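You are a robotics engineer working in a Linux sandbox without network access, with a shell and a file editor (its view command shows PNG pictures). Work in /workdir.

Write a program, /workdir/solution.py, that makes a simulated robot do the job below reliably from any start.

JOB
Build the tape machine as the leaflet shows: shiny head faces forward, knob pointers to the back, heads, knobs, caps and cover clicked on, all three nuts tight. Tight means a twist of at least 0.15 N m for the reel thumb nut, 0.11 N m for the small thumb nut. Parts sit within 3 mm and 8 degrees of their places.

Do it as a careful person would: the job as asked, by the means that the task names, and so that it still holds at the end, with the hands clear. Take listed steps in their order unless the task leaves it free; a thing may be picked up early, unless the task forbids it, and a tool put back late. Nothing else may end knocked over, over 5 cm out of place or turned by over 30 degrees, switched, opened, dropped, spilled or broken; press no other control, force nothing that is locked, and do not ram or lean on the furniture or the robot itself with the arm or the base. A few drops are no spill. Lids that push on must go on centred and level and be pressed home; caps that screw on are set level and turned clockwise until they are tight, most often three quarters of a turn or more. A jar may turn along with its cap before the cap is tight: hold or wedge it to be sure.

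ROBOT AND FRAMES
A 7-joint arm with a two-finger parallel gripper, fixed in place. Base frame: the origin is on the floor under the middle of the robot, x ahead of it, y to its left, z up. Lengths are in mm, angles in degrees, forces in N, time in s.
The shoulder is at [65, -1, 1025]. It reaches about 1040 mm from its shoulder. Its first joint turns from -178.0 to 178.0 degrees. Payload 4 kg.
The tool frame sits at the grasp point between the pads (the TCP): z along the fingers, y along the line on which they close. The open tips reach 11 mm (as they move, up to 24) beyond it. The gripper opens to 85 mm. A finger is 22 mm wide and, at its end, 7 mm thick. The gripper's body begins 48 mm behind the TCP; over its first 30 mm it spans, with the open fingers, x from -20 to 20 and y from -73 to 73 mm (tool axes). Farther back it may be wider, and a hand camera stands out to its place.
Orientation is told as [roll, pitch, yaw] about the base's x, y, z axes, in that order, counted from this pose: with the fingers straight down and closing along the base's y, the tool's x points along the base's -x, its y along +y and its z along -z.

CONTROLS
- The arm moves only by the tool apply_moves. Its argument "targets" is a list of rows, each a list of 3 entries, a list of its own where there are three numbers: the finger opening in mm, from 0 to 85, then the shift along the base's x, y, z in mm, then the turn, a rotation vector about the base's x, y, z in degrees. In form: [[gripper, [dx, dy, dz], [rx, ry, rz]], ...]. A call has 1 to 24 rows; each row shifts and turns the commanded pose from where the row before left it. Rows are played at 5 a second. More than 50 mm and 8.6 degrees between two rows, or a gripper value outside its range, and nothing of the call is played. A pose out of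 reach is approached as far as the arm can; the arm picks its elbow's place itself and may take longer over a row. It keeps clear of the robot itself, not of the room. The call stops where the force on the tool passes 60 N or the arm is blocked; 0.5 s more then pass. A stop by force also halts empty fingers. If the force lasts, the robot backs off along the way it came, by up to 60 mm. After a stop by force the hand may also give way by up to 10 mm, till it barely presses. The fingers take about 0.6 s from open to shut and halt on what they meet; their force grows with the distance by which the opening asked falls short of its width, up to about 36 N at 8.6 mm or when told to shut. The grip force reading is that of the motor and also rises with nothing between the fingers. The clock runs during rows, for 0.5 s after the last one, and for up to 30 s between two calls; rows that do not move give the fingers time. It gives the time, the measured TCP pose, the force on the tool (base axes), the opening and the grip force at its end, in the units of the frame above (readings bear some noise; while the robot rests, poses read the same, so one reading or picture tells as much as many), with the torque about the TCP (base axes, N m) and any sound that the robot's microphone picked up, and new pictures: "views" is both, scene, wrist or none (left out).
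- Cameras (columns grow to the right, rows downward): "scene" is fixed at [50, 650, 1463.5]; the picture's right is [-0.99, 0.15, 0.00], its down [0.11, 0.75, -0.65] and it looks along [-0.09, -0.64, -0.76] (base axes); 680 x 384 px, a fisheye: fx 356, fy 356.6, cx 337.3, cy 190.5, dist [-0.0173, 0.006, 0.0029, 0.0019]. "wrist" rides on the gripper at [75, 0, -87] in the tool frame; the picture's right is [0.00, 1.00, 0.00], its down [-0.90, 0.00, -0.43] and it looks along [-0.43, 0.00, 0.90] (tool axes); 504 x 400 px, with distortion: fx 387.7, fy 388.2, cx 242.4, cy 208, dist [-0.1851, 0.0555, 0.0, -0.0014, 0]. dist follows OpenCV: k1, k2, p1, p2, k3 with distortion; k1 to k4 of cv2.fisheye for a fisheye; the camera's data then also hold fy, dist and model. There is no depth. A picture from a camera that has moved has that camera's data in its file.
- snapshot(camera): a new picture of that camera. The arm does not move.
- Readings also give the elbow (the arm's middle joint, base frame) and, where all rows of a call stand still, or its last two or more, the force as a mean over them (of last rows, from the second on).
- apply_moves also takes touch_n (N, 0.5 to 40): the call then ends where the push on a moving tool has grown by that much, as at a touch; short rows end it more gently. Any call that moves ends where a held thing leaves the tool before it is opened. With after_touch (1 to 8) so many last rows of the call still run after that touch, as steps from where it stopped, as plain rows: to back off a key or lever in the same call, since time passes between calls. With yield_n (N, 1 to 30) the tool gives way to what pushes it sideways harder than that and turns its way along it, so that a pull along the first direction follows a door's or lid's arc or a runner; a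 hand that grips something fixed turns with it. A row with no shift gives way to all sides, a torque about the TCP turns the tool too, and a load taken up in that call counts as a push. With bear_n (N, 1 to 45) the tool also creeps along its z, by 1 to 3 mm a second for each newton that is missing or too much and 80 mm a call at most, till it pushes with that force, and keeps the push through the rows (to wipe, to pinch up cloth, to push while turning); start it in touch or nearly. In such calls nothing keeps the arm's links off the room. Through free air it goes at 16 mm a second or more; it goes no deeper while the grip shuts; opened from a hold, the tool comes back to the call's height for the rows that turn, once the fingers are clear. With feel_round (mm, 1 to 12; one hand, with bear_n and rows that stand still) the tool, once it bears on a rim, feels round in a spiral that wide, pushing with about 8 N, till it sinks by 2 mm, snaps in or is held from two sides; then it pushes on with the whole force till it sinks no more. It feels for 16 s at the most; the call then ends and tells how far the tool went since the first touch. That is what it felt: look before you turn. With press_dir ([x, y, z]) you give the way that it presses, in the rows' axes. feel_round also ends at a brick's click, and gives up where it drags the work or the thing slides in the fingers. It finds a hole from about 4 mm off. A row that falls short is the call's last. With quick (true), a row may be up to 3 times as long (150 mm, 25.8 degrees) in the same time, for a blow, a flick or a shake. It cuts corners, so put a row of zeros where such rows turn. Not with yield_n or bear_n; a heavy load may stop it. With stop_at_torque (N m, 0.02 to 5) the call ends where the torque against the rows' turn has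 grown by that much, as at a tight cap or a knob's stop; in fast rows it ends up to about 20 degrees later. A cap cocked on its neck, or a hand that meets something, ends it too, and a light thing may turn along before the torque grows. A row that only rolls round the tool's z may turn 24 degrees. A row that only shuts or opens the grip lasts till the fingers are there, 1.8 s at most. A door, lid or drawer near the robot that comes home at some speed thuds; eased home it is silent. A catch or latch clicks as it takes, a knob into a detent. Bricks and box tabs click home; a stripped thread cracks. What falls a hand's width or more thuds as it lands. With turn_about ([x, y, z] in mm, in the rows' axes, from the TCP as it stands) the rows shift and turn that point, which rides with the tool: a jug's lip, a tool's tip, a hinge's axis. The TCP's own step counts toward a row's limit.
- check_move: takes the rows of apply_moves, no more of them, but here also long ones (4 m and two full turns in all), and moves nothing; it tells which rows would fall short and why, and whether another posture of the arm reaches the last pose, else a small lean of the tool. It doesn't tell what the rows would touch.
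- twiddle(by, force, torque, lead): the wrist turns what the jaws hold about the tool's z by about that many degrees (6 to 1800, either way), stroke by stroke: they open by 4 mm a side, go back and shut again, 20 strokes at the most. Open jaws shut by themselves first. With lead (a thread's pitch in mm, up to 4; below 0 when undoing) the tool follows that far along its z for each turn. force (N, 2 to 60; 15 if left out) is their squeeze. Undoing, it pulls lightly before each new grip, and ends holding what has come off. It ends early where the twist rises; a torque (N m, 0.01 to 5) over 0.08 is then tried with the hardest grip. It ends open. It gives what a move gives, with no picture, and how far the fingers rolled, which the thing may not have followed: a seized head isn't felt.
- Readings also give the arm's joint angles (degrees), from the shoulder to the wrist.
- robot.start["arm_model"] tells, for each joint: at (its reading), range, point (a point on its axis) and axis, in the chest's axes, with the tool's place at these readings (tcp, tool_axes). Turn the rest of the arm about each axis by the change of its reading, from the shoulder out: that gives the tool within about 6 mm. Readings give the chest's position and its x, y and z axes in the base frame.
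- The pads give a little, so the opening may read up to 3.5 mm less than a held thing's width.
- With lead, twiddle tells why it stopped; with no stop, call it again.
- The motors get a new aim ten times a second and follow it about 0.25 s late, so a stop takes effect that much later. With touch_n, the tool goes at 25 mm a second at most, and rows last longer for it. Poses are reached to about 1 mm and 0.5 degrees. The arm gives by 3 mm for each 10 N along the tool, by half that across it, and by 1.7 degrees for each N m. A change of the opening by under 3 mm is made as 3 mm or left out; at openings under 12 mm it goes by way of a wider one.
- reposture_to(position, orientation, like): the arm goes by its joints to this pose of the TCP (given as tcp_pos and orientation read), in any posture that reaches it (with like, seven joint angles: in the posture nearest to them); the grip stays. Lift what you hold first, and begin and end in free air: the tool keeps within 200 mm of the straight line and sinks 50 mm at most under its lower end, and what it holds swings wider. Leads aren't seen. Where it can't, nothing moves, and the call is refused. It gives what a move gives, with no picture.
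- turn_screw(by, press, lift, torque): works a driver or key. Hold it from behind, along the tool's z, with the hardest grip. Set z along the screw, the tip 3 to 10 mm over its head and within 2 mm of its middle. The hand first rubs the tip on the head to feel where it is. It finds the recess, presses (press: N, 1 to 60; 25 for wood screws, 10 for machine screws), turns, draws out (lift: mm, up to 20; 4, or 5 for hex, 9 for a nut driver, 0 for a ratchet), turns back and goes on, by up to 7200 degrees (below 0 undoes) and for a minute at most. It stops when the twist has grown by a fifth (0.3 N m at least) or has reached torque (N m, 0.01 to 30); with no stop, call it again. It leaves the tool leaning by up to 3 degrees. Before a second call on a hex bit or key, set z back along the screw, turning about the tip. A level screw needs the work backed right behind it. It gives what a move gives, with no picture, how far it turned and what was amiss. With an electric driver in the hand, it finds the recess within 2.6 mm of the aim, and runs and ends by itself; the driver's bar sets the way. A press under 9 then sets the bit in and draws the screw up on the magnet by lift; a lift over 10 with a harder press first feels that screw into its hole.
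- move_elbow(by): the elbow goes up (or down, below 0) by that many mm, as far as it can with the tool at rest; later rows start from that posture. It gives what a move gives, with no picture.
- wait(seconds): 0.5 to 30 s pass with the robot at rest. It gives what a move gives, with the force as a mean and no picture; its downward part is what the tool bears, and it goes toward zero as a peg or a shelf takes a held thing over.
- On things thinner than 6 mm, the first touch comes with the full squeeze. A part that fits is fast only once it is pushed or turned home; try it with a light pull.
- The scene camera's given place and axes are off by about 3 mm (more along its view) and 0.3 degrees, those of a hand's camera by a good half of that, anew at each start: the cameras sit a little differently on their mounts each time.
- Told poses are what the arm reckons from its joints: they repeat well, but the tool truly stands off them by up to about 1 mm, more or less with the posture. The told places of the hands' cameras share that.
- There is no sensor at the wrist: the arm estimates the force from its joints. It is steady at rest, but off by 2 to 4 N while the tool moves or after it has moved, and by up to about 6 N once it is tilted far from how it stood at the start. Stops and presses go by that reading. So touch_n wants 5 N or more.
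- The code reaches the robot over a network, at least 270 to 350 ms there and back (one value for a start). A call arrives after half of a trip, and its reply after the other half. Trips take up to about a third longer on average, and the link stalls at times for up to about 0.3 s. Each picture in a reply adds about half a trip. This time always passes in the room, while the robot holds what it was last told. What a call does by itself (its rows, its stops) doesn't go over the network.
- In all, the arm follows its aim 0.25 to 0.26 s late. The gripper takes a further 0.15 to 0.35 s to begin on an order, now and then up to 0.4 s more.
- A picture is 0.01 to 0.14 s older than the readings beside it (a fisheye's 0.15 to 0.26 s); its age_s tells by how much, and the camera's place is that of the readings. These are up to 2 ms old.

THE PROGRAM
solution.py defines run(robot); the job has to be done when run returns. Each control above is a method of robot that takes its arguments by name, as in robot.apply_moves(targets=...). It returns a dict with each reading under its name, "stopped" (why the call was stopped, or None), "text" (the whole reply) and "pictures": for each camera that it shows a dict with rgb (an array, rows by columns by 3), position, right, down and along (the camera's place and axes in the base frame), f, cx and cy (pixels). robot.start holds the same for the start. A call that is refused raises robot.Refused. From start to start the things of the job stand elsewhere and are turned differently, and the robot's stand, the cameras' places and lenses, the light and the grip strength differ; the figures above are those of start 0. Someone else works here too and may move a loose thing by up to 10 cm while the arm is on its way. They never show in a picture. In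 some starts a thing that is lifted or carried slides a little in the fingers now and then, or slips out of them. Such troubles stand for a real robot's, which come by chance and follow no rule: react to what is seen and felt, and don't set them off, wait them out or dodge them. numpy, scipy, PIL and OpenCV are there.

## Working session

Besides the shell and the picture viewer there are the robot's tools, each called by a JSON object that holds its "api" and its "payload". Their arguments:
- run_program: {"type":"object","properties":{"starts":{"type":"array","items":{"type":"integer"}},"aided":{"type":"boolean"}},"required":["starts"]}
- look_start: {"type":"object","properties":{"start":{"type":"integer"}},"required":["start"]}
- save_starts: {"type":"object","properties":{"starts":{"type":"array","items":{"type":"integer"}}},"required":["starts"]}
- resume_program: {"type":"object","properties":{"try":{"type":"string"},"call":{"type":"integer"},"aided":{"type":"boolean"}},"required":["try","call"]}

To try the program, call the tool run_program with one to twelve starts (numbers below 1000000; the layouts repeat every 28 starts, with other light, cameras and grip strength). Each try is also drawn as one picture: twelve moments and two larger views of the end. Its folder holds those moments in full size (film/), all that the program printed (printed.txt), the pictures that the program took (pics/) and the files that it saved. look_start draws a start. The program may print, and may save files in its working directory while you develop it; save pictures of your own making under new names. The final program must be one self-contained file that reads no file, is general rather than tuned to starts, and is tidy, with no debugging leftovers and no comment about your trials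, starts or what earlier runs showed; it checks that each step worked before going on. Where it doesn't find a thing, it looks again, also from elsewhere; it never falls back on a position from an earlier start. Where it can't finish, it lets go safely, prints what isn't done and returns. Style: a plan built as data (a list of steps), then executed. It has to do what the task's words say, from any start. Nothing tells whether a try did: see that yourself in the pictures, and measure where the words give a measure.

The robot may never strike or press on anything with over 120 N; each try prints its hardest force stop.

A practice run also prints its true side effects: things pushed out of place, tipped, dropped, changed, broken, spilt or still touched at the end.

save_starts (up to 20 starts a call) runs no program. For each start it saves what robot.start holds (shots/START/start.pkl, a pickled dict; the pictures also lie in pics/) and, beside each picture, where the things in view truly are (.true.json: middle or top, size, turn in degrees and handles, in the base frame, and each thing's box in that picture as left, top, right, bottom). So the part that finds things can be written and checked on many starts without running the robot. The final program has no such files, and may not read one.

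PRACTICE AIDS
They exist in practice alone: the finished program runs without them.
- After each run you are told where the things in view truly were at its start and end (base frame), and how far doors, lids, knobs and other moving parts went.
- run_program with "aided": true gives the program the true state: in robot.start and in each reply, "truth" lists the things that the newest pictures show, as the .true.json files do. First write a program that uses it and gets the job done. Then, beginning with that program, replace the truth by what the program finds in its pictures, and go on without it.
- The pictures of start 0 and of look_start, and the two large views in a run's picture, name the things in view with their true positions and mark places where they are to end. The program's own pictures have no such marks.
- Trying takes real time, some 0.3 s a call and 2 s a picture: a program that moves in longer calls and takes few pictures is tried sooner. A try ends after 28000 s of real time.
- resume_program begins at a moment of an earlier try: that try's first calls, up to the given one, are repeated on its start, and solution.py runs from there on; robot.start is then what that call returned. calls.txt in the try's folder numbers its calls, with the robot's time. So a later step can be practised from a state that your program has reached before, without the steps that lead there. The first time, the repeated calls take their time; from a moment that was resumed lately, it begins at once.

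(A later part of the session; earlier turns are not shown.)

```bash
cd /workdir; cat src/50_arm.py src/60_bench.py
```

```text
# ---------------------------------------------------------------- the arm

SHOULDER = np.array([60.0, 0.0, 1025.0])
UPPER_ARM, FOREARM = 420.0, 314.0
NEAREST, FARTHEST = 262.0, 716.0      # how far the wrist may be from the shoulder
WRIST, CAMERA = (0.0, 0.0, 309.5), (-75.0, 0.0, 87.0)          # in the hand's frame, like these boxes:
BODY_BOXES = np.array([[(-38, -66, 62), (38, 66, 145)],        # gripper
                       [(-102, -26, 74), (-20, 26, 125)],      # hand camera
                       [(-85, -48, 135), (47, 48, 200)],       # flange
                       [(-47, -47, 200), (47, 47, 350)]], float)


class Trouble(Exception):
    """Something did not go as it should."""


def bearing(point):
    return np.degrees(np.arctan2(point[1] - SHOULDER[1], point[0] - SHOULDER[0]))


def distance_out(point):
    return length(point[:2] - SHOULDER[:2])


def around(radius, angle, z):
    return np.array([*(SHOULDER[:2] + radius * np.array([np.cos(np.radians(angle)), np.sin(np.radians(angle))])), z])


def stretch(hand):
    return length(carry(hand, WRIST) - SHOULDER)


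def reachable(hand):
    return NEAREST <= stretch(hand) <= FARTHEST


def twist_of(hand):
    """The hand's turn against the arm; the last joint has its stops at 0 and 360."""
    return (yaw_of(hand) - bearing(place_of(hand))) % 360


def wrist_allows(hand):
    """Whether the last three joints keep well within their ranges at a pose in reach, with the elbow up."""
    wrist, distance = carry(hand, WRIST), stretch(hand)
    slope = (np.arccos((wrist[2] - SHOULDER[2]) / distance)
             + np.arccos((FOREARM ** 2 + distance ** 2 - UPPER_ARM ** 2) / (2 * FOREARM * distance)))
    joints = inverse(pose(yaw=bearing(wrist), pitch=np.degrees(slope))) @ hand @ pose(roll=180)
    roll, turn = np.degrees(np.arctan2([joints[1, 2], joints[2, 1]], [joints[0, 2], -joints[2, 0]]))
    return abs(roll) < 100 and 8 < tilt_of(joints) < 113 and abs(turn) < 160


def eased(hand):
    """A pose in free air, leaned outward or inward as far as the arm needs to reach it."""
    outward = pose(*place_of(hand), bearing(place_of(hand)))
    way = -1 if stretch(hand) > FARTHEST else 1
    for lean in np.arange(0, 50, 0.5):
        leaned = outward @ pose(pitch=way * lean) @ inverse(outward) @ hand
        if reachable(leaned):
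            break
    return leaned


def aimed(target, distance, twist, pitch):
    """The hand's pose, twisted and pitched so, from which its camera has a point in the middle of its picture."""
    yaw = bearing(target) + twist
    sight = carry(pose(yaw=yaw, pitch=pitch), CAMERA + distance * np.array([0.43, 0, -0.903]))
    return eased(pose(*(target - sight), yaw, pitch))


def upright(frame):
    return pose(*place_of(frame), yaw_of(frame))


def backed(hand, distance):
    """A pose drawn back as nearly upward as it can be with the pads sliding along what lies between them."""
    way = (0, 0, 1) - hand[2, 1] * hand[:3, 1]
    return pose(*distance * way / length(way)) @ hand


class Arm:
    def __init__(self, robot):
        self.robot = robot
        self.reply = robot.start
        self.opening = min(85.0, self.width)
        self.lens = np.zeros(10)
        self.offsets = []        # how far the hand stood off its told place in each picture, going by the camera's
        self.clicked = False     # whether a catch has been heard to take since the last part was lifted
        self.load = None         # the part in the fingers, with its pose in the hand's frame
        self.left_at = None      # where a part left the fingers, till it has been seen again

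    @property
    def told(self):
        return pose(*self.reply["tcp_pos"], *self.reply["orientation"][::-1])

    @property
    def hand(self):
        return pose(*np.mean(self.offsets or [(0, 0)], 0)) @ self.told

    @property
    def width(self):
        return self.reply["gripper_width"]

    @property
    def carried(self):
        return self.hand @ self.load.frame

    def unload(self):
        self.left_at, self.load = place_of(self.carried), None

    def call(self, control, **arguments):
        before = self.width
        try:
            self.reply = getattr(self.robot, control)(**arguments)
        except self.robot.Refused as refusal:
            raise Trouble(f"the robot refused to move: {refusal}") from refusal
        heard = str(self.reply.get("heard"))
        if "snap" in heard or "pop" in heard:
            self.clicked = heard.rfind("snap") > heard.rfind("pop")
        if self.load and (self.width < before - 4 or "left the tool" in str(self.reply["stopped"])):
            self.unload()
            raise Trouble("the part slipped out of the fingers")

    def rows(self, poses, step):
        rows, last = [], self.hand
        for target in poses:
            shift, turn = place_of(target) - place_of(last), turn_between(last, target)
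            count = int(max(length(shift) / step, length(turn) / 8.4)) + 1
            rows += [[float(self.opening), (shift / count).tolist(), (turn / count).tolist()]] * count
            last = target
        return rows

    def still(self, count):
        return [[float(self.opening), [0, 0, 0], [0, 0, 0]]] * count

    def move(self, *poses, step=48.0, rest=0, look=False, **options):
        """Goes straight through some poses; a stop ends the move."""
        rows = self.rows(poses, step) + self.still(rest + 2 * look)
        for first in range(0, len(rows), 24):
            views = "wrist" if look and first + 24 >= len(rows) else "none"
            self.call("apply_moves", targets=rows[first:first + 24], views=views, **options)
            if self.reply["stopped"]:
                break

    def touch_down(self, goal, step=2.0):
        """Goes slowly down towards a pose till the hand or its load touches something."""
        self.move(goal, step=step, touch_n=6)

    def view(self):
        if "wrist" not in (self.reply.get("pictures") or {}):
            self.reply = {**self.reply, "pictures": self.robot.snapshot(camera="wrist")["pictures"]}
        picture = self.reply["pictures"]["wrist"]
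        self.offsets.append((picture["position"] - carry(self.told, CAMERA))[:2])
        return View(picture, self.lens, self.hand, self.width)

    def set_fingers(self, opening, look=False):
        self.opening = float(np.clip(opening, 0, 85))
        self.call("apply_moves", targets=self.still(3), views="wrist" if look else "none")

    def bear(self, force, rows=4, **options):
        self.call("apply_moves", targets=self.still(rows), bear_n=force, **options)

    def push(self, force):
        """Bears straight down: the arm gives outward under a load, and a slant inward makes up for that."""
        point = place_of(self.hand)
        way = pose(yaw=bearing(point))[:3, :3] @ (-np.clip(distance_out(point) / 1500, 0.2, 0.36), 0, -1)
        self.bear(force, 6, press_dir=(way / length(way)).tolist())

    def settle(self, target, tolerance):
        for _ in range(3):
            if length(place_of(self.hand) - place_of(target)) < tolerance:
                break
            self.move(target, rest=1)

    def contorted(self):
        return abs(wrap(self.reply["joint angles"][0] - bearing(carry(self.hand, WRIST)))) > 50

    def unfold(self, height):
        """Brings the arm into its plain posture, the elbow up, in free air."""
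        x, y, z = place_of(self.hand)
        self.move(eased(pose(x, y, max(height, z), yaw_of(self.hand))))
        angle = np.clip(bearing((x, y)), -80, 80)
        self.call("reposture_to", position=around(400, angle, height).tolist(),
                  orientation=[0, 0, wrap(angle + 180)], like=[angle, 15, 0, 80, 0, 85, 0])

    def route(self, goal, height, inner=None):
        """The poses on a way to a goal: up to a height, round the arm's foot, and down."""
        def polar(hand, twist_near):
            roll, pitch, yaw = Rotation.from_matrix(hand[:3, :3]).as_euler("xyz", degrees=True)
            point = place_of(hand)
            twist = twist_near + wrap(yaw - bearing(point) - twist_near)
            return distance_out(point), bearing(point), point[2], twist, pitch, roll

        stations = np.repeat([polar(self.hand, self.reply["joint angles"][6] + 180), polar(goal, 180)], 3, axis=0)
        stations[1:-1, 2] = np.maximum(stations[1:-1, 2], height)
        for middle in stations[2:4]:
            middle[0] = min(middle[0], inner or np.inf)
            middle[4:] *= length(middle[4:]) < 35
        poses = []
        for a, b in zip(stations, stations[1:]):
            shift = b - a
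            far = length([shift[0], shift[2], np.radians(shift[1]) * max(a[0], b[0])])
            count = int(np.ceil(max(far / 46, length([shift[1] + shift[3], shift[4], shift[5]]) / 8) - 1e-3))
            for radius, angle, z, twist, pitch, roll in np.linspace(a, b, count + 1)[1:]:
                poses.append(eased(pose(*around(radius, angle, z), angle + twist, pitch, roll)))
        return poses[:-1] + [goal]


# ---------------------------------------------------------------- what stands on the bench

LEAFLET_HALF, LEAFLET_DEPTH, LEAFLET_HEIGHT = 212.0, 193.0, 266.0
LEAFLET_LEAN = 135.0     # how far its top lies behind its foot, which is its frame's x axis
LEAFLET_FACE, LEAFLET_PROP = (
    np.array([(x, foot + (LEAFLET_LEAN - foot) * share, LEAFLET_HEIGHT * share)
              for x, share in grid(span(LEAFLET_HALF, 13.25), np.linspace(0, 1, 22))]) for foot in (0, LEAFLET_DEPTH))
LEAFLET_LOOK = Look(0, 5.0, (CREAM, patch(205, 0, 5, y=6)), patch(210, 5, 10, y=-15),
                    [(CREAM, grid([-203, -198, 198, 203], [5, 10])), (BARE, grid([-225, -220, 220, 225], [0, 10]))])

CHASSIS_TOP = rectangle(-162, 162, -112, 112, 2, step=5.0)[:, :3]
CHASSIS_POINTS = np.vstack(
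    [CHASSIS_TOP - (0, 0, depth) for depth in (0, 17, 34, 52)]
    + [circle(radius, z, x=x, y=y, count=6)[:, :3] for x, y, radius, height in POSTS
       for z in np.arange(height, 0, -10)])
BENCH_PLACES = grid(span(800, 10), span(800, 10), [BENCH_Z]).reshape(161, 161, 3)
NEAR = 330.0     # from this distance on, a view tells like parts apart


@dataclass(eq=False)
class Part:
    kind: Kind
    frame: np.ndarray
    score: float = 1.0
    close: bool = False      # whether it has been seen from close by
    certain: bool = False    # whether it has been told from its twin

    @property
    def centre(self):
        return carry(self.frame, self.kind.centre)

    def points(self):
        return carry(self.frame, self.kind.body)

    def covers(self, point, margin=0.0):
        local = np.abs(carry(inverse(self.frame), point)[:2])
        if self.kind.flats:
            return (local < np.array(self.kind.size[:2]) / 2 + margin).all()
        return length(local) < self.kind.radius + margin

    def contains(self, point):
        kind, (x, y, z) = self.kind, carry(inverse(self.frame), point)
        in_hub = kind.hub and np.hypot(x, y) < kind.hub[0] / 2
        return self.covers(point) and 0 < z < (kind.height if in_hub else kind.look.height)

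    def overlaps(self, other):
        return any(a.covers(place_of(b.frame), 0.3 * b.kind.size[1]) for a, b in ((self, other), (other, self)))

    def verify(self, view):
        """Whether a view from close by shows the part about where it should be; if so, its pose is put right."""
        kind = self.kind
        frame, edges = sharpen(view, kind, self.frame)
        if edges < 0.3 or resemblance(view, kind.look, frame, apart=False) < 0.1:
            return False
        self.frame, self.close = frame, True
        self.score = np.sqrt(resemblance(view, kind.look, frame)) * edges ** 2
        return True


def distinct(parts):
    kept = []
    for part in sorted(parts, key=lambda each: (each.certain, each.score * (1 + each.close)), reverse=True):
        if not any(part.overlaps(other) for other in kept):
            kept.append(part)
    return kept


def find_deck(views):
    """The deck's pose if the views show it, or None."""
    for frame, _ in scan(views, DECK_LOOK, DECK_Z, (380, 0), 600, np.arange(0, 360, 4.0), least=0.12)[:1]:
        view = max(views, key=lambda each: each.shows(carry(frame, DECK_OUTLINE[:, :3])).sum())
        frame, _ = view.search(DECK_OUTLINE, frame, 12, 1.5, span(4, 0.7))
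        frame = refine([view], DECK_OUTLINE, frame, (3, 3, 0, 1))
        if view.score(DECK_OUTLINE, frame) > 0.33:
            return frame
    return None


@dataclass
class Bench:
    deck: np.ndarray = None
    leaflet: np.ndarray = None
    bare: np.ndarray = None      # for each of BENCH_PLACES, whether the top was seen there
    loose: list = field(default_factory=list)
    built: list = field(default_factory=list)

    def seat(self, step):
        return self.deck @ pose(*step.seat)

    def mounted(self):
        return [Part(step.kind, self.seat(step)) for step in self.built]

    def over_deck(self, points):
        return (np.abs((points - place_of(self.deck)) @ self.deck[:3, :2]) < (162, 112)).all(-1)

    def floor(self, points):
        return np.where(self.over_deck(points), DECK_Z, BENCH_Z)

    def hides(self, point, eye):
        """Whether the chassis stands between a point and a camera."""
        share = (DECK_Z + 5 - point[2]) / (eye[2] - point[2])
        return share > 0 and self.over_deck(point + share * (eye - point))

    def top_in(self, view):
        """The view less the machine and the leaflet."""
        bodies = [carry(self.deck, CHASSIS_TOP)] + [part.points() for part in self.mounted()]
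        return view.without(bodies + ([] if self.leaflet is None else [carry(self.leaflet, LEAFLET_FACE)]))

    def map_out(self, views):
        """Finds the leaflet and the bare top in the views of a survey."""
        self.leaflet = None
        tops = [self.top_in(view) for view in views]
        found = scan(tops, LEAFLET_LOOK, BENCH_Z, self.deck[:2, 3], 650, np.arange(0, 360, 2.0), least=0.45)
        self.leaflet = found[0][0] if found else None
        self.bare = np.uint8(paint_maps([self.top_in(view) for view in views], [BARE], BENCH_PLACES)[0] > 0.5)

    def observe(self, view):
        """Brings the list of loose parts up to what a view shows."""
        def near(frame):
            return length(view.eye - place_of(frame)) < NEAR

        top = self.top_in(view)
        kept = [part for part in self.loose
                if not (near(part.frame) and top.shows(part.points()).all()) or part.verify(top)]
        kinds = dict.fromkeys(step.kind for step in PLAN if step not in self.built)
        found = [Part(kind, frame, score, near(frame))
                 for kind in kinds for frame, score in spot(top, kind) if not self.over_deck(place_of(frame))]
        self.loose = distinct(kept + found)

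    def candidates(self, kind):
        """The loose parts that may be of a kind, the likeliest first."""
        parts = [part for part in self.loose if part.kind is kind or (part.kind is TWINS.get(kind) and not part.certain)]
        return sorted(parts, key=lambda part: (part.kind is kind, part.certain, part.score), reverse=True)

    def suspects(self, views, kind, last, reach):
        """Where views show a kind's colours within reach of its last place, the likeliest place first."""
        tops, lift = [self.top_in(view) for view in views], min(kind.height, kind.size[1]) / 2 + 2
        found = [(place, score) for place, score in blotches(tops, kind, BENCH_Z + lift, last, reach)
                 if not self.over_deck(place) and self.bears(place[None])]
        found += [(place, score) for rise in (0, 12, 24, 36)
                  for place, score in blotches(views, kind, DECK_Z + lift + rise, last, reach) if self.over_deck(place)]
        peaks = []
        for place, score in sorted(found, key=lambda each: -each[1]):
            if all(length(place[:2] - other[:2]) > 6 + kind.radius for other, _ in peaks):
                peaks.append((place, score))
        return [place for place, _ in sorted(peaks, key=lambda each: -each[1] / (120 + length(each[0] - last)))]

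    def surface(self, things):
        """For each of BENCH_PLACES, whether it is bare or under a thing of less than some width."""
        return cv2.morphologyEx(self.bare, cv2.MORPH_CLOSE, np.ones((things // 10, things // 10)))

    def bears(self, points, things=130):
        """Whether there is bench under all of some points."""
        return sample(self.surface(things), (points[:, 1::-1] - BENCH_PLACES[0, 0, :2]) / 10).all()

    def free_spots(self, radius):
        """Places on the bare top, within easy reach, where nothing lies within a radius."""
        cells = int(radius / 10) + 1
        reach = cv2.getStructuringElement(cv2.MORPH_ELLIPSE, (2 * cells + 1,) * 2)
        places = BENCH_PLACES[cv2.erode(self.surface(30), reach) > 0]
        out = length(places[:, :2] - SHOULDER[:2])
        places = places[(out > 340) & (out < 660) & (places[:, 0] > SHOULDER[0]) & ~self.over_deck(places)]
        return places[KDTree(Room(self).points[:, :2]).query(places[:, :2])[0] > radius]


def corners_of(boxes):
    return np.where(grid(*[(0, 1)] * 3)[:, None], boxes[:, 1], boxes[:, 0]).reshape(-1, 3)


class Room:
    """What the hand has to keep clear of: all that stands on the bench, but for one part."""

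    def __init__(self, bench, but=None):
        self.floor = bench.floor
        clouds = [part.points() for part in bench.loose + bench.mounted() if part is not but]
        if bench.leaflet is not None:
            clouds += [carry(bench.leaflet, LEAFLET_FACE), carry(bench.leaflet, LEAFLET_PROP)]
        self.points = np.vstack(clouds + [carry(bench.deck, CHASSIS_POINTS)])

    def headroom(self, hand, boxes):
        """How high some boxes in the hand's frame are over the bench or the deck."""
        corners = carry(hand, corners_of(boxes))
        return (corners[:, 2] - self.floor(corners)).min()

    def clearance(self, hand, opening, load=None):
        """The least distance of the hand and its load from anything; below 0 where they collide."""
        boxes = [BODY_BOXES, finger_boxes(opening)]
        if load:
            boxes.append([(load.points().min(0), load.points().max(0))])
        boxes = np.vstack(boxes)
        headroom = min(30.0, self.headroom(hand, BODY_BOXES) - 8)
        points = carry(inverse(hand), self.points[length(self.points[:, :2] - hand[:2, 3]) < 380])
        points = points[(np.abs(points[:, :2]) < 130).all(1) & (points[:, 2] > -75)]
        if not len(points):
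            return headroom
        beyond = np.maximum(boxes[:, None, 0] - points, points - boxes[:, None, 1])
        distances = length(np.maximum(beyond, 0)) + np.minimum(beyond.max(-1), 0)
        return min(headroom, (distances.min(1) - 4.0 * (np.arange(len(boxes)) < len(BODY_BOXES))).min())

    def unease(self, hand, opening):
        """How ill it suits the arm to come down into a pose; infinite if it cannot."""
        twist, lean = abs(twist_of(hand) - 180), tilt_of(hand)
        if not (twist <= 160 and reachable(hand) and reachable(raised(hand, 60))
                and (lean < 20 or wrist_allows(hand)) and self.headroom(hand, finger_boxes(opening)) > 0.5):
            return np.inf
        room = 10.0
        for distance in (0, 12, 30, 60):
            room = min(room, self.clearance(backed(hand, distance), opening))
            if room < 1.5:
                return np.inf
        return max(0, twist - 60) / 25 + lean / 8 - room
```

```bash
cd /workdir; cat src/70_scout.py src/75_grips.py
```

```text
# ---------------------------------------------------------------- getting about and looking

SURVEY_HEIGHT, TRAVEL_HEIGHT = 1075.0, 895.0
# The ways across the bench: their height, and how far in they swing.
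WAYS = ((TRAVEL_HEIGHT, None), (TRAVEL_HEIGHT + 40, None), (TRAVEL_HEIGHT, 420.0), (SURVEY_HEIGHT + 20, None))
# A survey's stations: how far out they look, their bearing from the machine's, and the hand's twist and pitch.
SURVEY = ([(390, angle, 20, 12) for angle in (-51, -17, 17, 51)]
          + [(690, angle, 180, 33) for angle in (52, 26, 0, -26, -52)])
# The views that the camera is calibrated with: twist, pitch, distance and the point on the deck.
DECK_VIEWS = ((120, 0, 260, (-50, -30)), (50, 0, 300, (0, -20)), (90, 15, 240, (40, -40)),
              (180, -10, 280, (0, -20)), (250, 0, 200, (10, -60)), (310, 0, 300, (0, -20)))
UPRIGHT = 7.0    # a part that seems to lean less than this is taken to stand


class Scout:
    """Takes the hand about the bench and keeps track of what stands on it."""

    def __init__(self, robot):
        self.arm = Arm(robot)
        self.bench = Bench()
        self.tone = None
        self.chance = np.random.default_rng(0)    # so that no search is made twice from the same places
        self.mirages = []                         # where the fingers found nothing of what seemed to lie there

    def way_to(self, goal):
        """The clearest route to a pose, and its clearance."""
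        arm = self.arm
        if arm.contorted():
            arm.unfold(SURVEY_HEIGHT + 25)
        room, ways = Room(self.bench), []
        for height, inner in WAYS:
            route = arm.route(goal, height, inner)
            ways.append((route, min(room.clearance(hand, arm.opening, arm.load) for hand in route)))
            if ways[-1][1] > 12:
                break
        route, clearance = max(ways, key=lambda way: way[1])
        return self.kept_low(route, room) if arm.load else route, clearance

    def kept_low(self, route, room):
        """A route that rises no sooner than it has to, so that the load has not far to fall."""
        arm = self.arm

        def free(hand):
            return (reachable(hand) and self.bench.bears(carry(hand, circle(45, 0)[:, :3]), 70)
                    and room.clearance(hand, arm.opening, arm.load) > 12)

        low = list(takewhile(free, (raised(hand, min(0, arm.hand[2, 3] - hand[2, 3])) for hand in route)))
        return [hand for hand in low if not np.allclose(hand, arm.hand, atol=0.05)] + route[max(len(low) - 1, 0):]

    def go(self, goal, look=False, route=None):
        if route is None:
            route, clearance = self.way_to(goal)
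            if clearance < 0:
                raise Trouble("there is no clear way")
        self.arm.move(*route, look=look)
        hand = self.arm.hand
        if self.arm.reply["stopped"] or length(place_of(hand) - place_of(goal)) > 6:
            raise Trouble("the arm did not get where it was going")

    def back_off(self):
        """Draws the hand up out of what stands round it."""
        hand = self.arm.hand
        if hand[2, 3] < TRAVEL_HEIGHT:
            self.arm.move(backed(hand, min(40, TRAVEL_HEIGHT - hand[2, 3])), step=10)
            self.arm.move(eased(raised(self.arm.hand, max(0, TRAVEL_HEIGHT - self.arm.hand[2, 3]))))

    def view(self):
        view = self.arm.view()
        view = view.without([carry(view.hand, self.arm.load.points())] if self.arm.load else [])
        return view.balance(bench_tone([view]) if self.tone is None else self.tone)

    def look(self, goal, route=None):
        self.go(goal, True, route)
        return self.view()

    def look_from_any(self, goals):
        """A view from the first of some poses that there is a clear way to, as a list; empty if there is none."""
        for goal in goals:
            route, clearance = self.way_to(goal)
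            if clearance > 10:
                return [self.look(goal, route)]
        return []

    def look_down(self, radius, angle, twist, pitch):
        """A view from high above a place on the bench."""
        goal = aimed(around(radius, np.clip(angle, -95, 95), BENCH_Z), 455, twist, pitch)
        self.arm.move(*self.arm.route(goal, SURVEY_HEIGHT), look=True)
        return self.view()

    def look_over(self, point, distance):
        """Looks at a point from above, and notes the parts that show."""
        for view in self.look_from_any(aimed(point, distance, twist, 12) for twist in (180, 120, 240)):
            self.bench.observe(view)

    def look_round(self, point, distance, pitch):
        """Views of a point from all the sides that the hand can get to."""
        twists = np.array([65, 140, 220, 295]) + self.chance.uniform(-20, 20)
        return [view for twist in (twists if twist_of(self.arm.hand) < 180 else twists[::-1])
                for view in self.look_from_any(aimed(point, distance + more, twist, pitch) for more in (0, 50, 110))]

    def survey(self, scatter=0.0):
        """Views of the whole bench."""
        further, aside = scatter * self.chance.uniform(-1, 1, 2) * (60, 13)
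        middle = bearing(place_of(self.bench.deck)) + aside
        return [self.look_down(radius + further, middle + angle, *turn) for radius, angle, *turn in SURVEY]

    def find_machine(self):
        """Looks round, from the nearest side on, till the deck shows."""
        here, views = bearing(place_of(self.arm.hand)), []
        angles = sorted(span(60, 30), key=lambda angle: abs(angle - 0.7 * here))
        for radius, twist, pitch in ((470, 20, 3), (640, 180, 30)):
            for angle in angles:
                views.append(self.look_down(radius, angle, twist, pitch))
                deck = find_deck(views[-3:])
                if deck is not None:
                    self.bench.deck = deck
                    return
        raise Trouble("the chassis is nowhere to be seen")

    def calibrate(self, wide_views):
        bench = self.bench
        edges = carry(bench.deck, DECK_OUTLINE[:, :3])
        views = [max(wide_views, key=lambda view: view.shows(edges).sum())]
        for twist, pitch, distance, point in DECK_VIEWS:
            views += self.look_from_any([aimed(carry(bench.deck, (*point, 0)), distance, twist, pitch)])
        bench.deck = calibrate(views, bench.deck, self.arm.lens)
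        if np.median([view.score(DECK_OUTLINE, bench.deck) for view in views]) < 0.35:
            raise Trouble("the deck's edges do not fit the pictures")

    def take_stock(self):
        """Finds the machine, the leaflet and the parts, and calibrates the hand camera."""
        self.arm.opening = 85.0
        self.arm.unfold(SURVEY_HEIGHT + 25)
        self.find_machine()
        views = self.survey()
        self.tone = bench_tone(views)
        views = [view.balance(self.tone) for view in views]
        self.bench.map_out(views)
        self.calibrate(views)
        self.bench.map_out(views)
        for view in views:
            self.bench.observe(view)

    def sight_deck(self):
        """The deck's pose as the camera has it from here, which also takes out the arm's own error."""
        view = self.view().without(part.points() for part in self.bench.mounted())
        deck = refine([view], DECK_OUTLINE, self.bench.deck, (1, 1, 0, 0.2))
        shown = DECK_OUTLINE[view.shows(carry(deck, DECK_OUTLINE[:, :3]))]
        self.note('deck', place_of(deck) - place_of(self.bench.deck), len(shown), view.score(shown, deck))
        if len(shown) > 25 and view.score(shown, deck) < 0.25:
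            self.find_machine()
            raise Trouble("the chassis is not where it was")
        return deck

    def seek(self, kind, last):
        """The likeliest part of a kind, or the one at the place of the last; looks ever wider if there is none."""
        bench = self.bench

        def searches():
            yield
            self.arm.opening = 85.0
            for part in sorted(bench.loose, key=lambda part: abs(part.kind.radius - kind.radius)):
                part.certain = False
                if part in bench.loose and not part.close and abs(part.kind.radius - kind.radius) < 3:
                    yield self.look_over(place_of(part.frame), 230)
            for _ in range(2):
                yield [bench.observe(view) for view in self.survey(1.0)]

        for _ in searches():
            parts = bench.candidates(kind)
            if parts:
                part = next((part for part in parts if last and part.overlaps(last)), parts[0])
                part.kind = kind
                return part
        self.arm.left_at = last.centre if last else place_of(bench.deck)
        raise Trouble(f"no {kind.name} is to be seen standing on the bench")

    def make_out(self, views, kind, place, effort):
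        """A part that lies any way up near a place, as the nearest views have it; it scores 0 if none is there."""
        bench = self.bench
        views = sorted((view for view in views if view.shows(place[None])[0] and not bench.hides(place, view.eye)),
                       key=lambda view: length(view.eye - place))[:4]
        if not views:
            return Part(kind, pose(*place), 0.0)
        part = Part(kind, *lying(views, kind, place, bench.floor(place), effort))
        part.score -= 0.25 * sum(length(part.centre - mirage) < 10 for mirage in self.mirages)
        part.score *= not any(other.contains(part.centre) for other in bench.loose + bench.mounted())
        return part

    def trace(self, kind):
        """Finds a part that has left the fingers, however it lies: round where it was left, then ever wider."""
        arm, bench = self.arm, self.bench
        last = np.array([*arm.left_at[:2], bench.floor(arm.left_at)])
        arm.opening = 85.0

        def examined():
            for search, reach in ((lambda: self.look_round(last, 290, 5), 220),
                                  (lambda: self.look_round(place_of(bench.deck), 340, 12), 500),
                                  (lambda: self.survey(1.0), 900)):
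                views = search()
                guesses = [self.make_out(views, kind, place, 0.4)
                           for place in bench.suspects(views, kind, last, reach)[:12]]
                guesses = [guess for guess in distinct(guesses)[:3] if guess.score > 0.15]
                self.note('guesses', [(guess.centre.round().tolist(), round(guess.score, 2)) for guess in guesses])
                for guess in guesses:
                    if guess.score > guesses[0].score - 0.4:
                        yield self.make_out(self.look_round(guess.centre, 160 + kind.radius, -8), kind, guess.centre, 2)

        best = Part(kind, pose(), 0.0)
        for part in examined():
            self.note('examined', part.centre, tilt_of(part.frame), part.score)
            best = max(best, part, key=lambda each: each.score)
            if best.score > 0.9:
                break
        if best.score < 0.25:
            arm.left_at = None
            raise Trouble(f"the {kind.name} is nowhere to be seen")
        if kind.either_way and tilt_of(best.frame) > 90:
            best.frame = best.frame @ pose(z=kind.height, roll=180)
        if tilt_of(best.frame) < UPRIGHT:
            best.frame = upright(best.frame @ pose(*kind.centre)) @ pose(*-kind.centre)
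        arm.left_at = best.centre
        return best


# ---------------------------------------------------------------- ways to hold a part

PLAY = 8.0     # how much wider than a part the fingers open


@dataclass
class Grip:
    hand: np.ndarray     # the hand's pose in the part's frame
    width: float
    skew: float = 0.0    # how far the closing fingers turn the part

    @property
    def opening(self):
        return self.width * (1 + 0.8 * abs(np.sin(np.radians(self.skew)))) + PLAY

    def on(self, part):
        return part.frame @ pose(y=part.kind.middle, yaw=self.skew) @ pose(y=-part.kind.middle) @ self.hand


@cache
def standing_grips(kind):
    """Three lists of grips on a part that stands: straight from above, leaned, and any that will do."""
    def grips(step, leans, rolls=(0,), skews=(0,), shifts=(0,)):
        return [Grip(pose(x=shift) @ kind.hold(turn, lean, roll), kind.width(turn), skew)
                for turn in kind.flats or range(0, 360, step)
                for lean, roll, skew, shift in grid(leans, rolls, skews, shifts)]

    leans = span(48, 6)
    odd = {"shifts": span(56, 28)} if kind.symmetry == 180 else {"skews": span(24, 12)} if kind.flats else {}
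    rolls = [roll for roll in span(12, 6) if not roll or (kind.width() + 11) * abs(roll) / 57 < kind.wall - 5]
    return grips(10, [0]), grips(15, leans), grips(30, leans, rolls, **odd)


def tipped_grips(part, floor):
    """The grips on a part that has tipped: across its axis or by its ends, with the hand leaned any way."""
    kind, up = part.kind, part.frame[2, :3]
    across = np.degrees(np.arctan2(up[1], up[0])) + np.array([0, 20, -20, 180, 200, 160])
    turns = kind.flats or (across if abs(up[2]) < 0.97 else range(0, 360, 20))
    lines = [(pose(yaw=turn)[:3, 1], kind.width(turn)) for turn in turns]
    lines += [(np.array([0, 0, way]), kind.height) for way in (-1, 1)]
    grips = []
    for line, width in lines:
        if abs(line @ up) > 0.6:
            continue
        back = up - (up @ line) * line
        back /= length(back)
        aim = np.eye(4)
        aim[:3, :3] = np.c_[np.cross(line, back), line, back]
        aim[:3, 3] = kind.centre + (0, 0, 0.22 * kind.height * (1 - abs(line[2])) * (1 if up[2] > -0.5 else -1))
        for lean in span(60, 10):
            for depth in (9, 6, 4, 2.5):
                hand = aim @ pose(pitch=lean) @ pose(-7 * np.sin(np.radians(lean)), 0, tip_depth(width) - depth)
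                if carry(part.frame @ hand, corners_of(finger_boxes(width)))[:, 2].min() > floor + 1.5:
                    grips.append(Grip(hand, width))
                    break
    return grips


def unrest(kind, tilt):
    """How ill a part ends that is let go at a tilt: below 90 it stands up, and it is better lying than upside down."""
    tipping = np.degrees(np.arctan2(min(kind.size[:2]), kind.height))
    tilt = min(tilt, 180 - tilt) if kind.either_way else tilt
    return tilt if tilt < tipping - (22 if tipping < 65 else 3) else 90 + abs(tilt - 90)


def ways_to_rest(kind, held):
    """The hand's tilts at which it may set down a part that it holds so, each with its unrest, the best first."""
    tilts = [pose(pitch=lean) for lean in np.arange(-40, 66, 5)]
    if tilt_of(held) < 50:
        tilt = inverse(held)
        tilts.insert(0, inverse(upright(tilt)) @ tilt)
    return sorted(((unrest(kind, tilt_of(tilt @ held)), tilt) for tilt in tilts), key=lambda way: way[0])
```

```bash
cd /workdir; cat src/80_handle.py src/85_build.py
```

```text
# ---------------------------------------------------------------- taking up and setting down

class Handler(Scout):
    """Gets a part into the fingers, whatever the way it lies."""

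    @property
    def grip(self):
        return Grip(inverse(self.arm.load.frame), self.arm.width)

    def seating(self, step, grip, room):
        """Of the turns in which a part fits its seat, the easiest for a grip: its unease, and that turn."""
        seat = self.bench.seat(step)
        return min((room.unease(seat @ pose(yaw=turn) @ grip.hand, grip.opening), turn)
                   for turn in range(0, 360, step.kind.symmetry or 10))

    def choose_grip(self, part, step):
        """The best grip on a part, or None, and whether that grip will also do to mount it."""
        bench, kind, room = self.bench, part.kind, Room(self.bench, part)

        def taking(grip):
            hand = grip.on(part)
            return (room.unease(hand, grip.opening) + abs(grip.skew) / 12
                    + 4 * bench.hides(place_of(part.frame), carry(hand, CAMERA))
                    + abs(wrap(yaw_of(hand) - yaw_of(self.arm.hand))) / 300)

        def mounting(grip):
            return taking(grip) + (self.seating(step, grip, room)[0] if kind.symmetry else 0)

        def righting(grip):
            cost = taking(grip)
            return cost if cost == np.inf else cost + ways_to_rest(kind, inverse(grip.hand))[0][0] / 3

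        straight, *others = standing_grips(kind)
        if tilt_of(part.frame) < UPRIGHT:
            choices = [(straight, mounting)] + [(grips, taking) for grips in (straight, *others)]
        elif kind.hub:
            choices = [(straight + others[0], righting)]
        else:
            choices = [(tipped_grips(part, bench.floor(part.centre)), righting)]
        for grips, cost in choices:
            costs = [cost(grip) for grip in grips]
            if min(costs, default=np.inf) < np.inf:
                return grips[np.argmin(costs)], cost is mounting
        return None, False

    def choose_drag(self, part):
        """Where the shut fingertips can bear on a part, and a way that takes it to where it can be gripped."""
        bench, kind, room = self.bench, part.kind, Room(self.bench, part)
        others, floor = KDTree(room.points), bench.floor(part.centre)
        if tilt_of(part.frame) < UPRIGHT or kind.hub:
            grips = sum(standing_grips(kind)[:2], [])[::1 if kind.flats else 7]
        else:
            grips = tipped_grips(part, floor)
        top = (*part.centre[:2], max(part.points()[:, 2].max(), part.centre[2] + kind.height / 2 * part.frame[2, 2]))
        hands = [pose(*top, yaw) @ pose(pitch=lean) @ pose(-11 * np.sign(lean), 0, tip_depth(0))
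                 for yaw, lean in grid(span(170, 20), span(45, 15))]
        hands = sorted((hand for hand in hands if room.unease(hand, 0) < np.inf), key=lambda hand: room.unease(hand, 0))
        least = min(8, others.query(part.points())[0].min())
        for way in sorted(grid(span(160, 20), span(160, 20), [0]), key=length)[1:]:
            stages = [pose(*way * share) for share in (0.25, 0.5, 0.75, 1)]
            points = np.vstack([carry(stage, part.points()) for stage in stages])
            borne = bench.over_deck(points).all() if floor == DECK_Z else bench.bears(points)
            moved = Part(kind, stages[-1] @ part.frame)
            if (borne and others.query(points)[0].min() >= least
                    and any(room.unease(grip.on(moved), grip.opening + 8) < 5 for grip in grips)):
                for hand in hands:
                    if all(room.unease(stage @ hand, 0) < np.inf for stage in stages):
                        return hand, way
        raise Trouble(f"there is no room to grip the {kind.name}")

    def drag(self, part, hand, way):
        arm = self.arm
        arm.set_fingers(0)
        arm.move(raised(hand, 30), raised(hand, 10))
        arm.touch_down(raised(hand, -3))
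        arm.move(pose(*way) @ arm.hand, step=5, bear_n=8, press_dir=[0, 0, -1])
        part.frame = pose(*way) @ part.frame
        arm.move(raised(arm.hand, 45))

    def straddle(self, hand):
        """Lowers the open fingers round a part."""
        arm = self.arm
        arm.move(backed(hand, 45))
        arm.move(backed(hand, 3), step=10, touch_n=10)
        if arm.reply["stopped"]:
            raise Trouble("something is in the way of the fingers")
        arm.move(hand, look=True)

    def close_on(self, part, grip):
        arm = self.arm
        arm.settle(grip.on(part), 0.8)
        arm.set_fingers(0, look=True)
        self.note('closed', arm.width, grip.width)
        self.bench.loose = [other for other in self.bench.loose if other is not part]
        if not -4 < arm.width - grip.width < 3:
            self.mirages += [part.centre] * (arm.width < grip.width / 2)
            arm.left_at = part.centre
            arm.set_fingers(grip.opening)
            raise Trouble(f"the fingers did not close on the {part.kind.name}")
        # The fingers centre the part between them and square it, if it has flats.
        held = inverse(grip.hand)
        held[[0, 2], 3] = (inverse(arm.hand) @ part.frame)[[0, 2], 3]
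        arm.load, arm.left_at = replace(part, frame=held, score=0.0), None

    def lift(self):
        arm = self.arm
        arm.clicked = False
        arm.move(raised(arm.hand, 60 if self.bench.over_deck(place_of(arm.carried)) else 36), step=13)
        if arm.reply["stopped"]:
            self.let_go()
            raise Trouble("the part is stuck")

    def let_go(self):
        self.arm.unload()
        self.arm.set_fingers(self.arm.width + PLAY)

    def check_load(self, fresh=False):
        """Measures in a picture how the load sits in the fingers; unless it is fresh, it must not have shifted."""
        arm, load = self.arm, self.arm.load
        view = arm.view() if not fresh else self.bench.top_in(arm.view())
        frame, edges = gauge(view, load.kind, arm.carried)
        shift, turn = gap(frame, arm.carried), load.kind.misturn(frame, arm.carried)
        self.note('gauge', place_of(inverse(arm.hand) @ frame) - place_of(load.frame), turn, edges)
        if edges > max(0.2, 0.5 * load.score) and shift < (3 if fresh else 1.5) and turn < (25 if fresh else 6):
            load.frame, load.score = inverse(arm.hand) @ frame, edges
        elif not fresh:
            raise Trouble(f"the {load.kind.name} has shifted in the fingers")

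    def take(self, part, grip, high):
        """Grips a part that stands on the bench and was seen in a view from high over it."""
        kind = part.kind
        self.straddle(grip.on(part))
        low = self.bench.top_in(self.view())
        if low.shows(part.points()).mean() > 0.4:
            if kind in TWINS and not part.certain:
                (part.kind, part.frame), part.certain = which_twin(high, low, part.frame), True
            frame, edges = refit([low], part.kind, part.frame)
            self.note('low', part.kind.name, place_of(frame) - place_of(part.frame), edges)
            if edges < 0.12:
                part.certain = False
                raise Trouble(f"the {kind.name} is no longer there")
            part.frame = frame
        if part.kind is not kind:
            raise Trouble(f"it is not the {kind.name}")
        self.close_on(part, grip)

    def resting_place(self, step):
        """A pose of the hand that sets its load on a free spot, best so that it can go straight on to its seat."""
        bench, load, grip, room = self.bench, self.arm.load, self.grip, Room(self.bench)
        kind, here = load.kind, place_of(self.arm.carried)
        fitting = [each for each in standing_grips(kind)[0]
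                   if not kind.symmetry or self.seating(step, each, room)[0] < np.inf]
        spots = [spot for margin in (55, 35, 20)
                 for spot in sorted(bench.free_spots(kind.radius + margin), key=lambda spot: length(spot - here))[:600:15]]
        for ill, tilt in ways_to_rest(kind, load.frame):
            # A part that stays lying is laid crosswise, so that it can be gripped from either end.
            twists = sorted(span(150, 30) + 180, key=lambda twist: abs(twist - twist_of(self.arm.hand)) / 360
                            + (ill >= 90) * abs((pose(yaw=twist) @ tilt @ load.frame)[0, 2]))
            lowest = min(carry(tilt, load.points())[:, 2].min(),
                         carry(tilt, corners_of(finger_boxes(grip.width)))[:, 2].min() - 1)
            offset = pose(*-carry(tilt, load.centre)[:2], -lowest) @ tilt
            for hand in (pose(*spot, bearing(spot) + twist) @ offset for spot in spots for twist in twists):
                frame = hand @ load.frame
                if room.unease(hand, grip.opening) < tilt_of(tilt) / 20 and (
                        tilt_of(frame) > 2 or any(room.unease(frame @ each.hand, each.opening) < 0 for each in fitting)):
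                    return hand
        raise Trouble("there is no free spot on the bench")

    def put_down(self, step, sure=True):
        """Sets the load on the bench; unless it is sure how it sits in the fingers, it has to be traced again."""
        arm, bench, load = self.arm, self.bench, self.arm.load
        hand = self.resting_place(step)
        self.note('put down', place_of(hand), twist_of(hand), tilt_of(hand), tilt_of(hand @ load.frame))
        bench.observe(self.look(raised(hand, 55)))
        if Room(bench).clearance(hand, self.grip.opening, load) < 1.5:
            raise Trouble("the spot is no longer free")
        arm.move(raised(hand, 18))
        arm.touch_down(raised(hand, -4))
        frame, early = hand @ load.frame, arm.hand[2, 3] - hand[2, 3]
        self.let_go()
        if sure and tilt_of(frame) < 2 and frame[2, 3] < BENCH_Z + 2 and early < 10:
            bench.loose.append(replace(load, frame=upright(frame), score=1.0))
            arm.left_at = None
        arm.move(raised(arm.hand, 45))

    def fetch(self, step):
        """Takes up a part for a step; one that stands awkwardly is first moved to a better place."""
        bench, arm = self.bench, self.arm
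        part = view = None
        for _ in range(14):
            part = self.seek(step.kind, part)
            grip, straight = self.choose_grip(part, step)
            hand, way = (grip.on(part), None) if grip else self.choose_drag(part)
            hover = raised(hand, 50 + part.kind.radius)
            arm.opening = grip.opening if grip else 40.0
            if (view is None or length(place_of(hover) - place_of(arm.hand)) > 25
                    or length(turn_between(hover, arm.hand)) > 25):
                view = self.look(hover)
                there = part.verify(bench.top_in(view))
                self.note('hover', part.kind.name, place_of(part.frame), there, part.score, straight, tilt_of(hand))
                if not there:
                    bench.loose.remove(part)
                    self.look_over(place_of(part.frame), 310)
                else:
                    bench.observe(view)
                continue
            if grip:
                self.take(part, grip, view)
                if straight and (part.certain or part.kind not in TWINS):
                    self.check_load(fresh=True)
                    return self.lift()
                self.lift()
                self.put_down(step)
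                if arm.left_at is not None:
                    raise Trouble(f"the {step.kind.name} may not stand where it was set down")
            else:
                self.drag(part, hand, way)
            view = None
        raise Trouble(f"the {step.kind.name} could not be taken up")


# ---------------------------------------------------------------- building

ATTEMPTS = 14


class Builder(Handler):
    def __init__(self, robot):
        super().__init__(robot)
        self.regripped = False    # whether the part has had a second go on its post since it was brought

    def is_on_post(self, part, step):
        seat, kind = self.bench.seat(step), step.kind
        return (tilt_of(part.frame) < UPRIGHT and gap(part.frame, seat) < 2.5
                and part.frame[2, 3] - seat[2, 3] < kind.catch and kind.misturn(part.frame, seat) < 4)

    def retrieve(self, step):
        """Gets a part that has left the fingers to stand on the bench, or grips it on its post; True for that."""
        arm, bench = self.arm, self.bench
        part = self.trace(step.kind)
        if tilt_of(part.frame) < UPRIGHT and part.frame[2, 3] < BENCH_Z + 2.5:
            bench.loose.append(Part(step.kind, raised(part.frame, BENCH_Z - part.frame[2, 3]), close=True))
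            arm.left_at = None
            return False
        grip, _ = self.choose_grip(part, step)
        hand, way = (grip.on(part), None) if grip else self.choose_drag(part)
        self.note('rescue', bool(grip), twist_of(hand), tilt_of(hand), self.is_on_post(part, step))
        arm.opening = grip.opening if grip else 40.0
        self.go(backed(hand, 60))
        if grip:
            self.straddle(hand)
            self.close_on(part, grip)
            if self.is_on_post(part, step) and not self.regripped:
                self.regripped = True
                return True
            self.lift()
            self.put_down(step)
        else:
            self.drag(part, hand, way)
            arm.left_at = part.centre
        if arm.left_at is not None:
            raise Trouble(f"the {step.kind.name} does not stand on the bench")
        return False

    def bring(self, step):
        """Carries the load over its seat; gives the seat as it is seen from there."""
        self.regripped = False
        _, turn = self.seating(step, self.grip, Room(self.bench))
        seat = pose(*step.seat, turn)
        self.go(upright(raised(self.bench.deck @ seat @ self.grip.hand, step.rise + 40)), look=True)
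        self.check_load()
        return self.sight_deck() @ seat

    def insert(self, step, seat):
        """Lowers the load on to its post, feeling for the hole where it catches."""
        arm, catch = self.arm, step.kind.catch

        def is_on(height):
            self.note('at', place_of(inverse(pose(*place_of(seat), yaw_of(arm.hand))) @ arm.carried), tilt_of(arm.hand))
            return (arm.clicked or arm.carried[2, 3] - seat[2, 3] < height) and gap(arm.carried, seat) < 4

        for again in range(2):
            hand = upright(seat @ self.grip.hand)
            hand = pose(*(place_of(seat) - place_of(hand @ arm.load.frame))) @ hand
            arm.move(raised(hand, step.rise + 15))
            arm.move(raised(hand, step.rise + 5), step=4)
            for _ in range(3):
                arm.touch_down(raised(hand, -4), step=2.5)
                arm.bear(10)
                if is_on(catch - 1):
                    return
                arm.bear(12, feel_round=3)
                if is_on(catch):
                    return
                if gap(arm.carried, seat) > 3:
                    break
                hand = pose(*arm.hand[:2, 3], hand[2, 3], yaw_of(hand))
            arm.move(upright(raised(arm.hand, seat[2, 3] + step.rise + 20 - arm.carried[2, 3])), step=10, look=True)
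            self.check_load()
        raise Trouble(f"the {step.kind.name} does not go on")

    def press(self, kind, seat, forces):
        """Presses on a part with shut fingertips, ever harder till it clicks; tells whether it then is home."""
        arm = self.arm
        hand = pose(*carry(seat, (0, 0, kind.height)), yaw_of(arm.hand)) @ pose(z=tip_depth(0))
        arm.move(pose(*arm.hand[:2, 3], hand[2, 3] + 26, yaw_of(hand)))
        arm.set_fingers(0)
        arm.move(raised(hand, 26), raised(hand, 12))
        arm.touch_down(raised(hand, -4))
        self.note('touch', arm.hand[2, 3] - hand[2, 3])
        if arm.reply["stopped"] and arm.hand[2, 3] - hand[2, 3] < kind.catch:
            for force in forces:
                if not arm.clicked:
                    arm.push(force)
            arm.push(6)
        height = arm.hand[2, 3] - hand[2, 3]
        self.note('press', height, arm.clicked)
        arm.move(raised(arm.hand, 24))
        return abs(height) < 2.5

    def click_on(self, step, seat):
        arm, kind = self.arm, step.kind
        if kind.has_pointer and not (arm.clicked or self.regripped):
            self.check_load()
            arm.move(arm.carried @ pose(yaw=yaw_of(seat) - yaw_of(arm.carried)) @ self.grip.hand, rest=1)
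        for force in (16,) if kind.has_pointer else (16, 24):    # a knob turns as the fingers slide on it
            if not arm.clicked:
                arm.push(force)
        self.note('in grip', arm.clicked, place_of(inverse(seat) @ arm.carried))
        arm.push(2)
        self.let_go()
        if not (self.press(kind, seat, (24, 34, 45)) and arm.clicked):
            raise Trouble(f"the {kind.name} does not click home")

    def screw_on(self, step, seat):
        arm, kind = self.arm, step.kind
        arm.bear(4)
        arm.unload()
        arm.opening = kind.width() + PLAY
        for _ in range(5):
            arm.call("twiddle", by=1800, lead=1.0, torque=1.4 * kind.torque, force=20)
            if arm.reply["stopped"]:
                break
        tight = "twist" in str(arm.reply["stopped"])
        if not (self.press(kind, seat, ()) and tight):
            raise Trouble(f"the {kind.name} is not tight")

    def slide_on(self, step, seat):
        self.arm.bear(2, 6)
        self.let_go()

    def inspect(self, step, seat):
        arm, kind = self.arm, step.kind
        arm.opening = max(arm.opening, min(85.0, kind.size[1] + PLAY))
        arm.move(pose(*seat[:2, 3], seat[2, 3] + step.rise + kind.height + 50, yaw_of(arm.hand)), look=True)
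        frame, edges = sharpen(self.view(), kind, seat)
        self.note('result', place_of(inverse(seat) @ frame), kind.misturn(frame, seat), edges)
        if edges < 0.3 or gap(frame, seat) > 2.5 or kind.misturn(frame, seat) > 5:
            raise Trouble(f"the {kind.name} does not sit right")

    def mount(self, step):
        """Does a step from wherever an earlier attempt at it has left off."""
        if self.arm.load:
            self.put_down(step, sure=False)
        if self.arm.left_at is not None and self.retrieve(step):
            seat = self.sight_deck() @ pose(*step.seat, yaw_of(inverse(self.bench.deck) @ self.arm.carried))
        else:
            self.fetch(step)
            seat = self.bring(step)
            self.insert(step, seat)
        {"loose": self.slide_on, "click": self.click_on, "screw": self.screw_on}[step.kind.fit](step, seat)
        self.inspect(step, seat)
        self.arm.left_at = None
        self.bench.built.append(step)

    def persist(self, action, *arguments):
        """Tries something till it works; the last trouble is passed on."""
        for attempt in range(ATTEMPTS):
            try:
                if attempt:
                    self.back_off()
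                return action(*arguments)
            except Trouble as trouble:
                self.note('TROUBLE', trouble)
                if attempt == ATTEMPTS - 1:
                    raise

    def withdraw(self, step):
        """Sets down what the hand may still hold, and raises it clear of the work."""
        arm = self.arm
        self.back_off()
        if arm.load:
            with suppress(Trouble):
                self.put_down(step)
        if arm.load:
            arm.touch_down(raised(arm.hand, BENCH_Z - 5 - arm.carried[2, 3]), step=4)
            self.let_go()
        self.back_off()
        arm.move(eased(raised(arm.hand, 60)))


def run(robot):
    builder = Builder(robot)
    step = PLAN[0]
    try:
        builder.persist(builder.take_stock)
        for step in PLAN:
            builder.note(step)
            builder.persist(builder.mount, step)
        print("The tape machine is built.")
    except Trouble as trouble:
        print(f"Stopped: {trouble}.")
        print("Not done:", "; ".join(str(each) for each in PLAN if each not in builder.bench.built))
    with suppress(Trouble):
        builder.persist(builder.withdraw, step)
```

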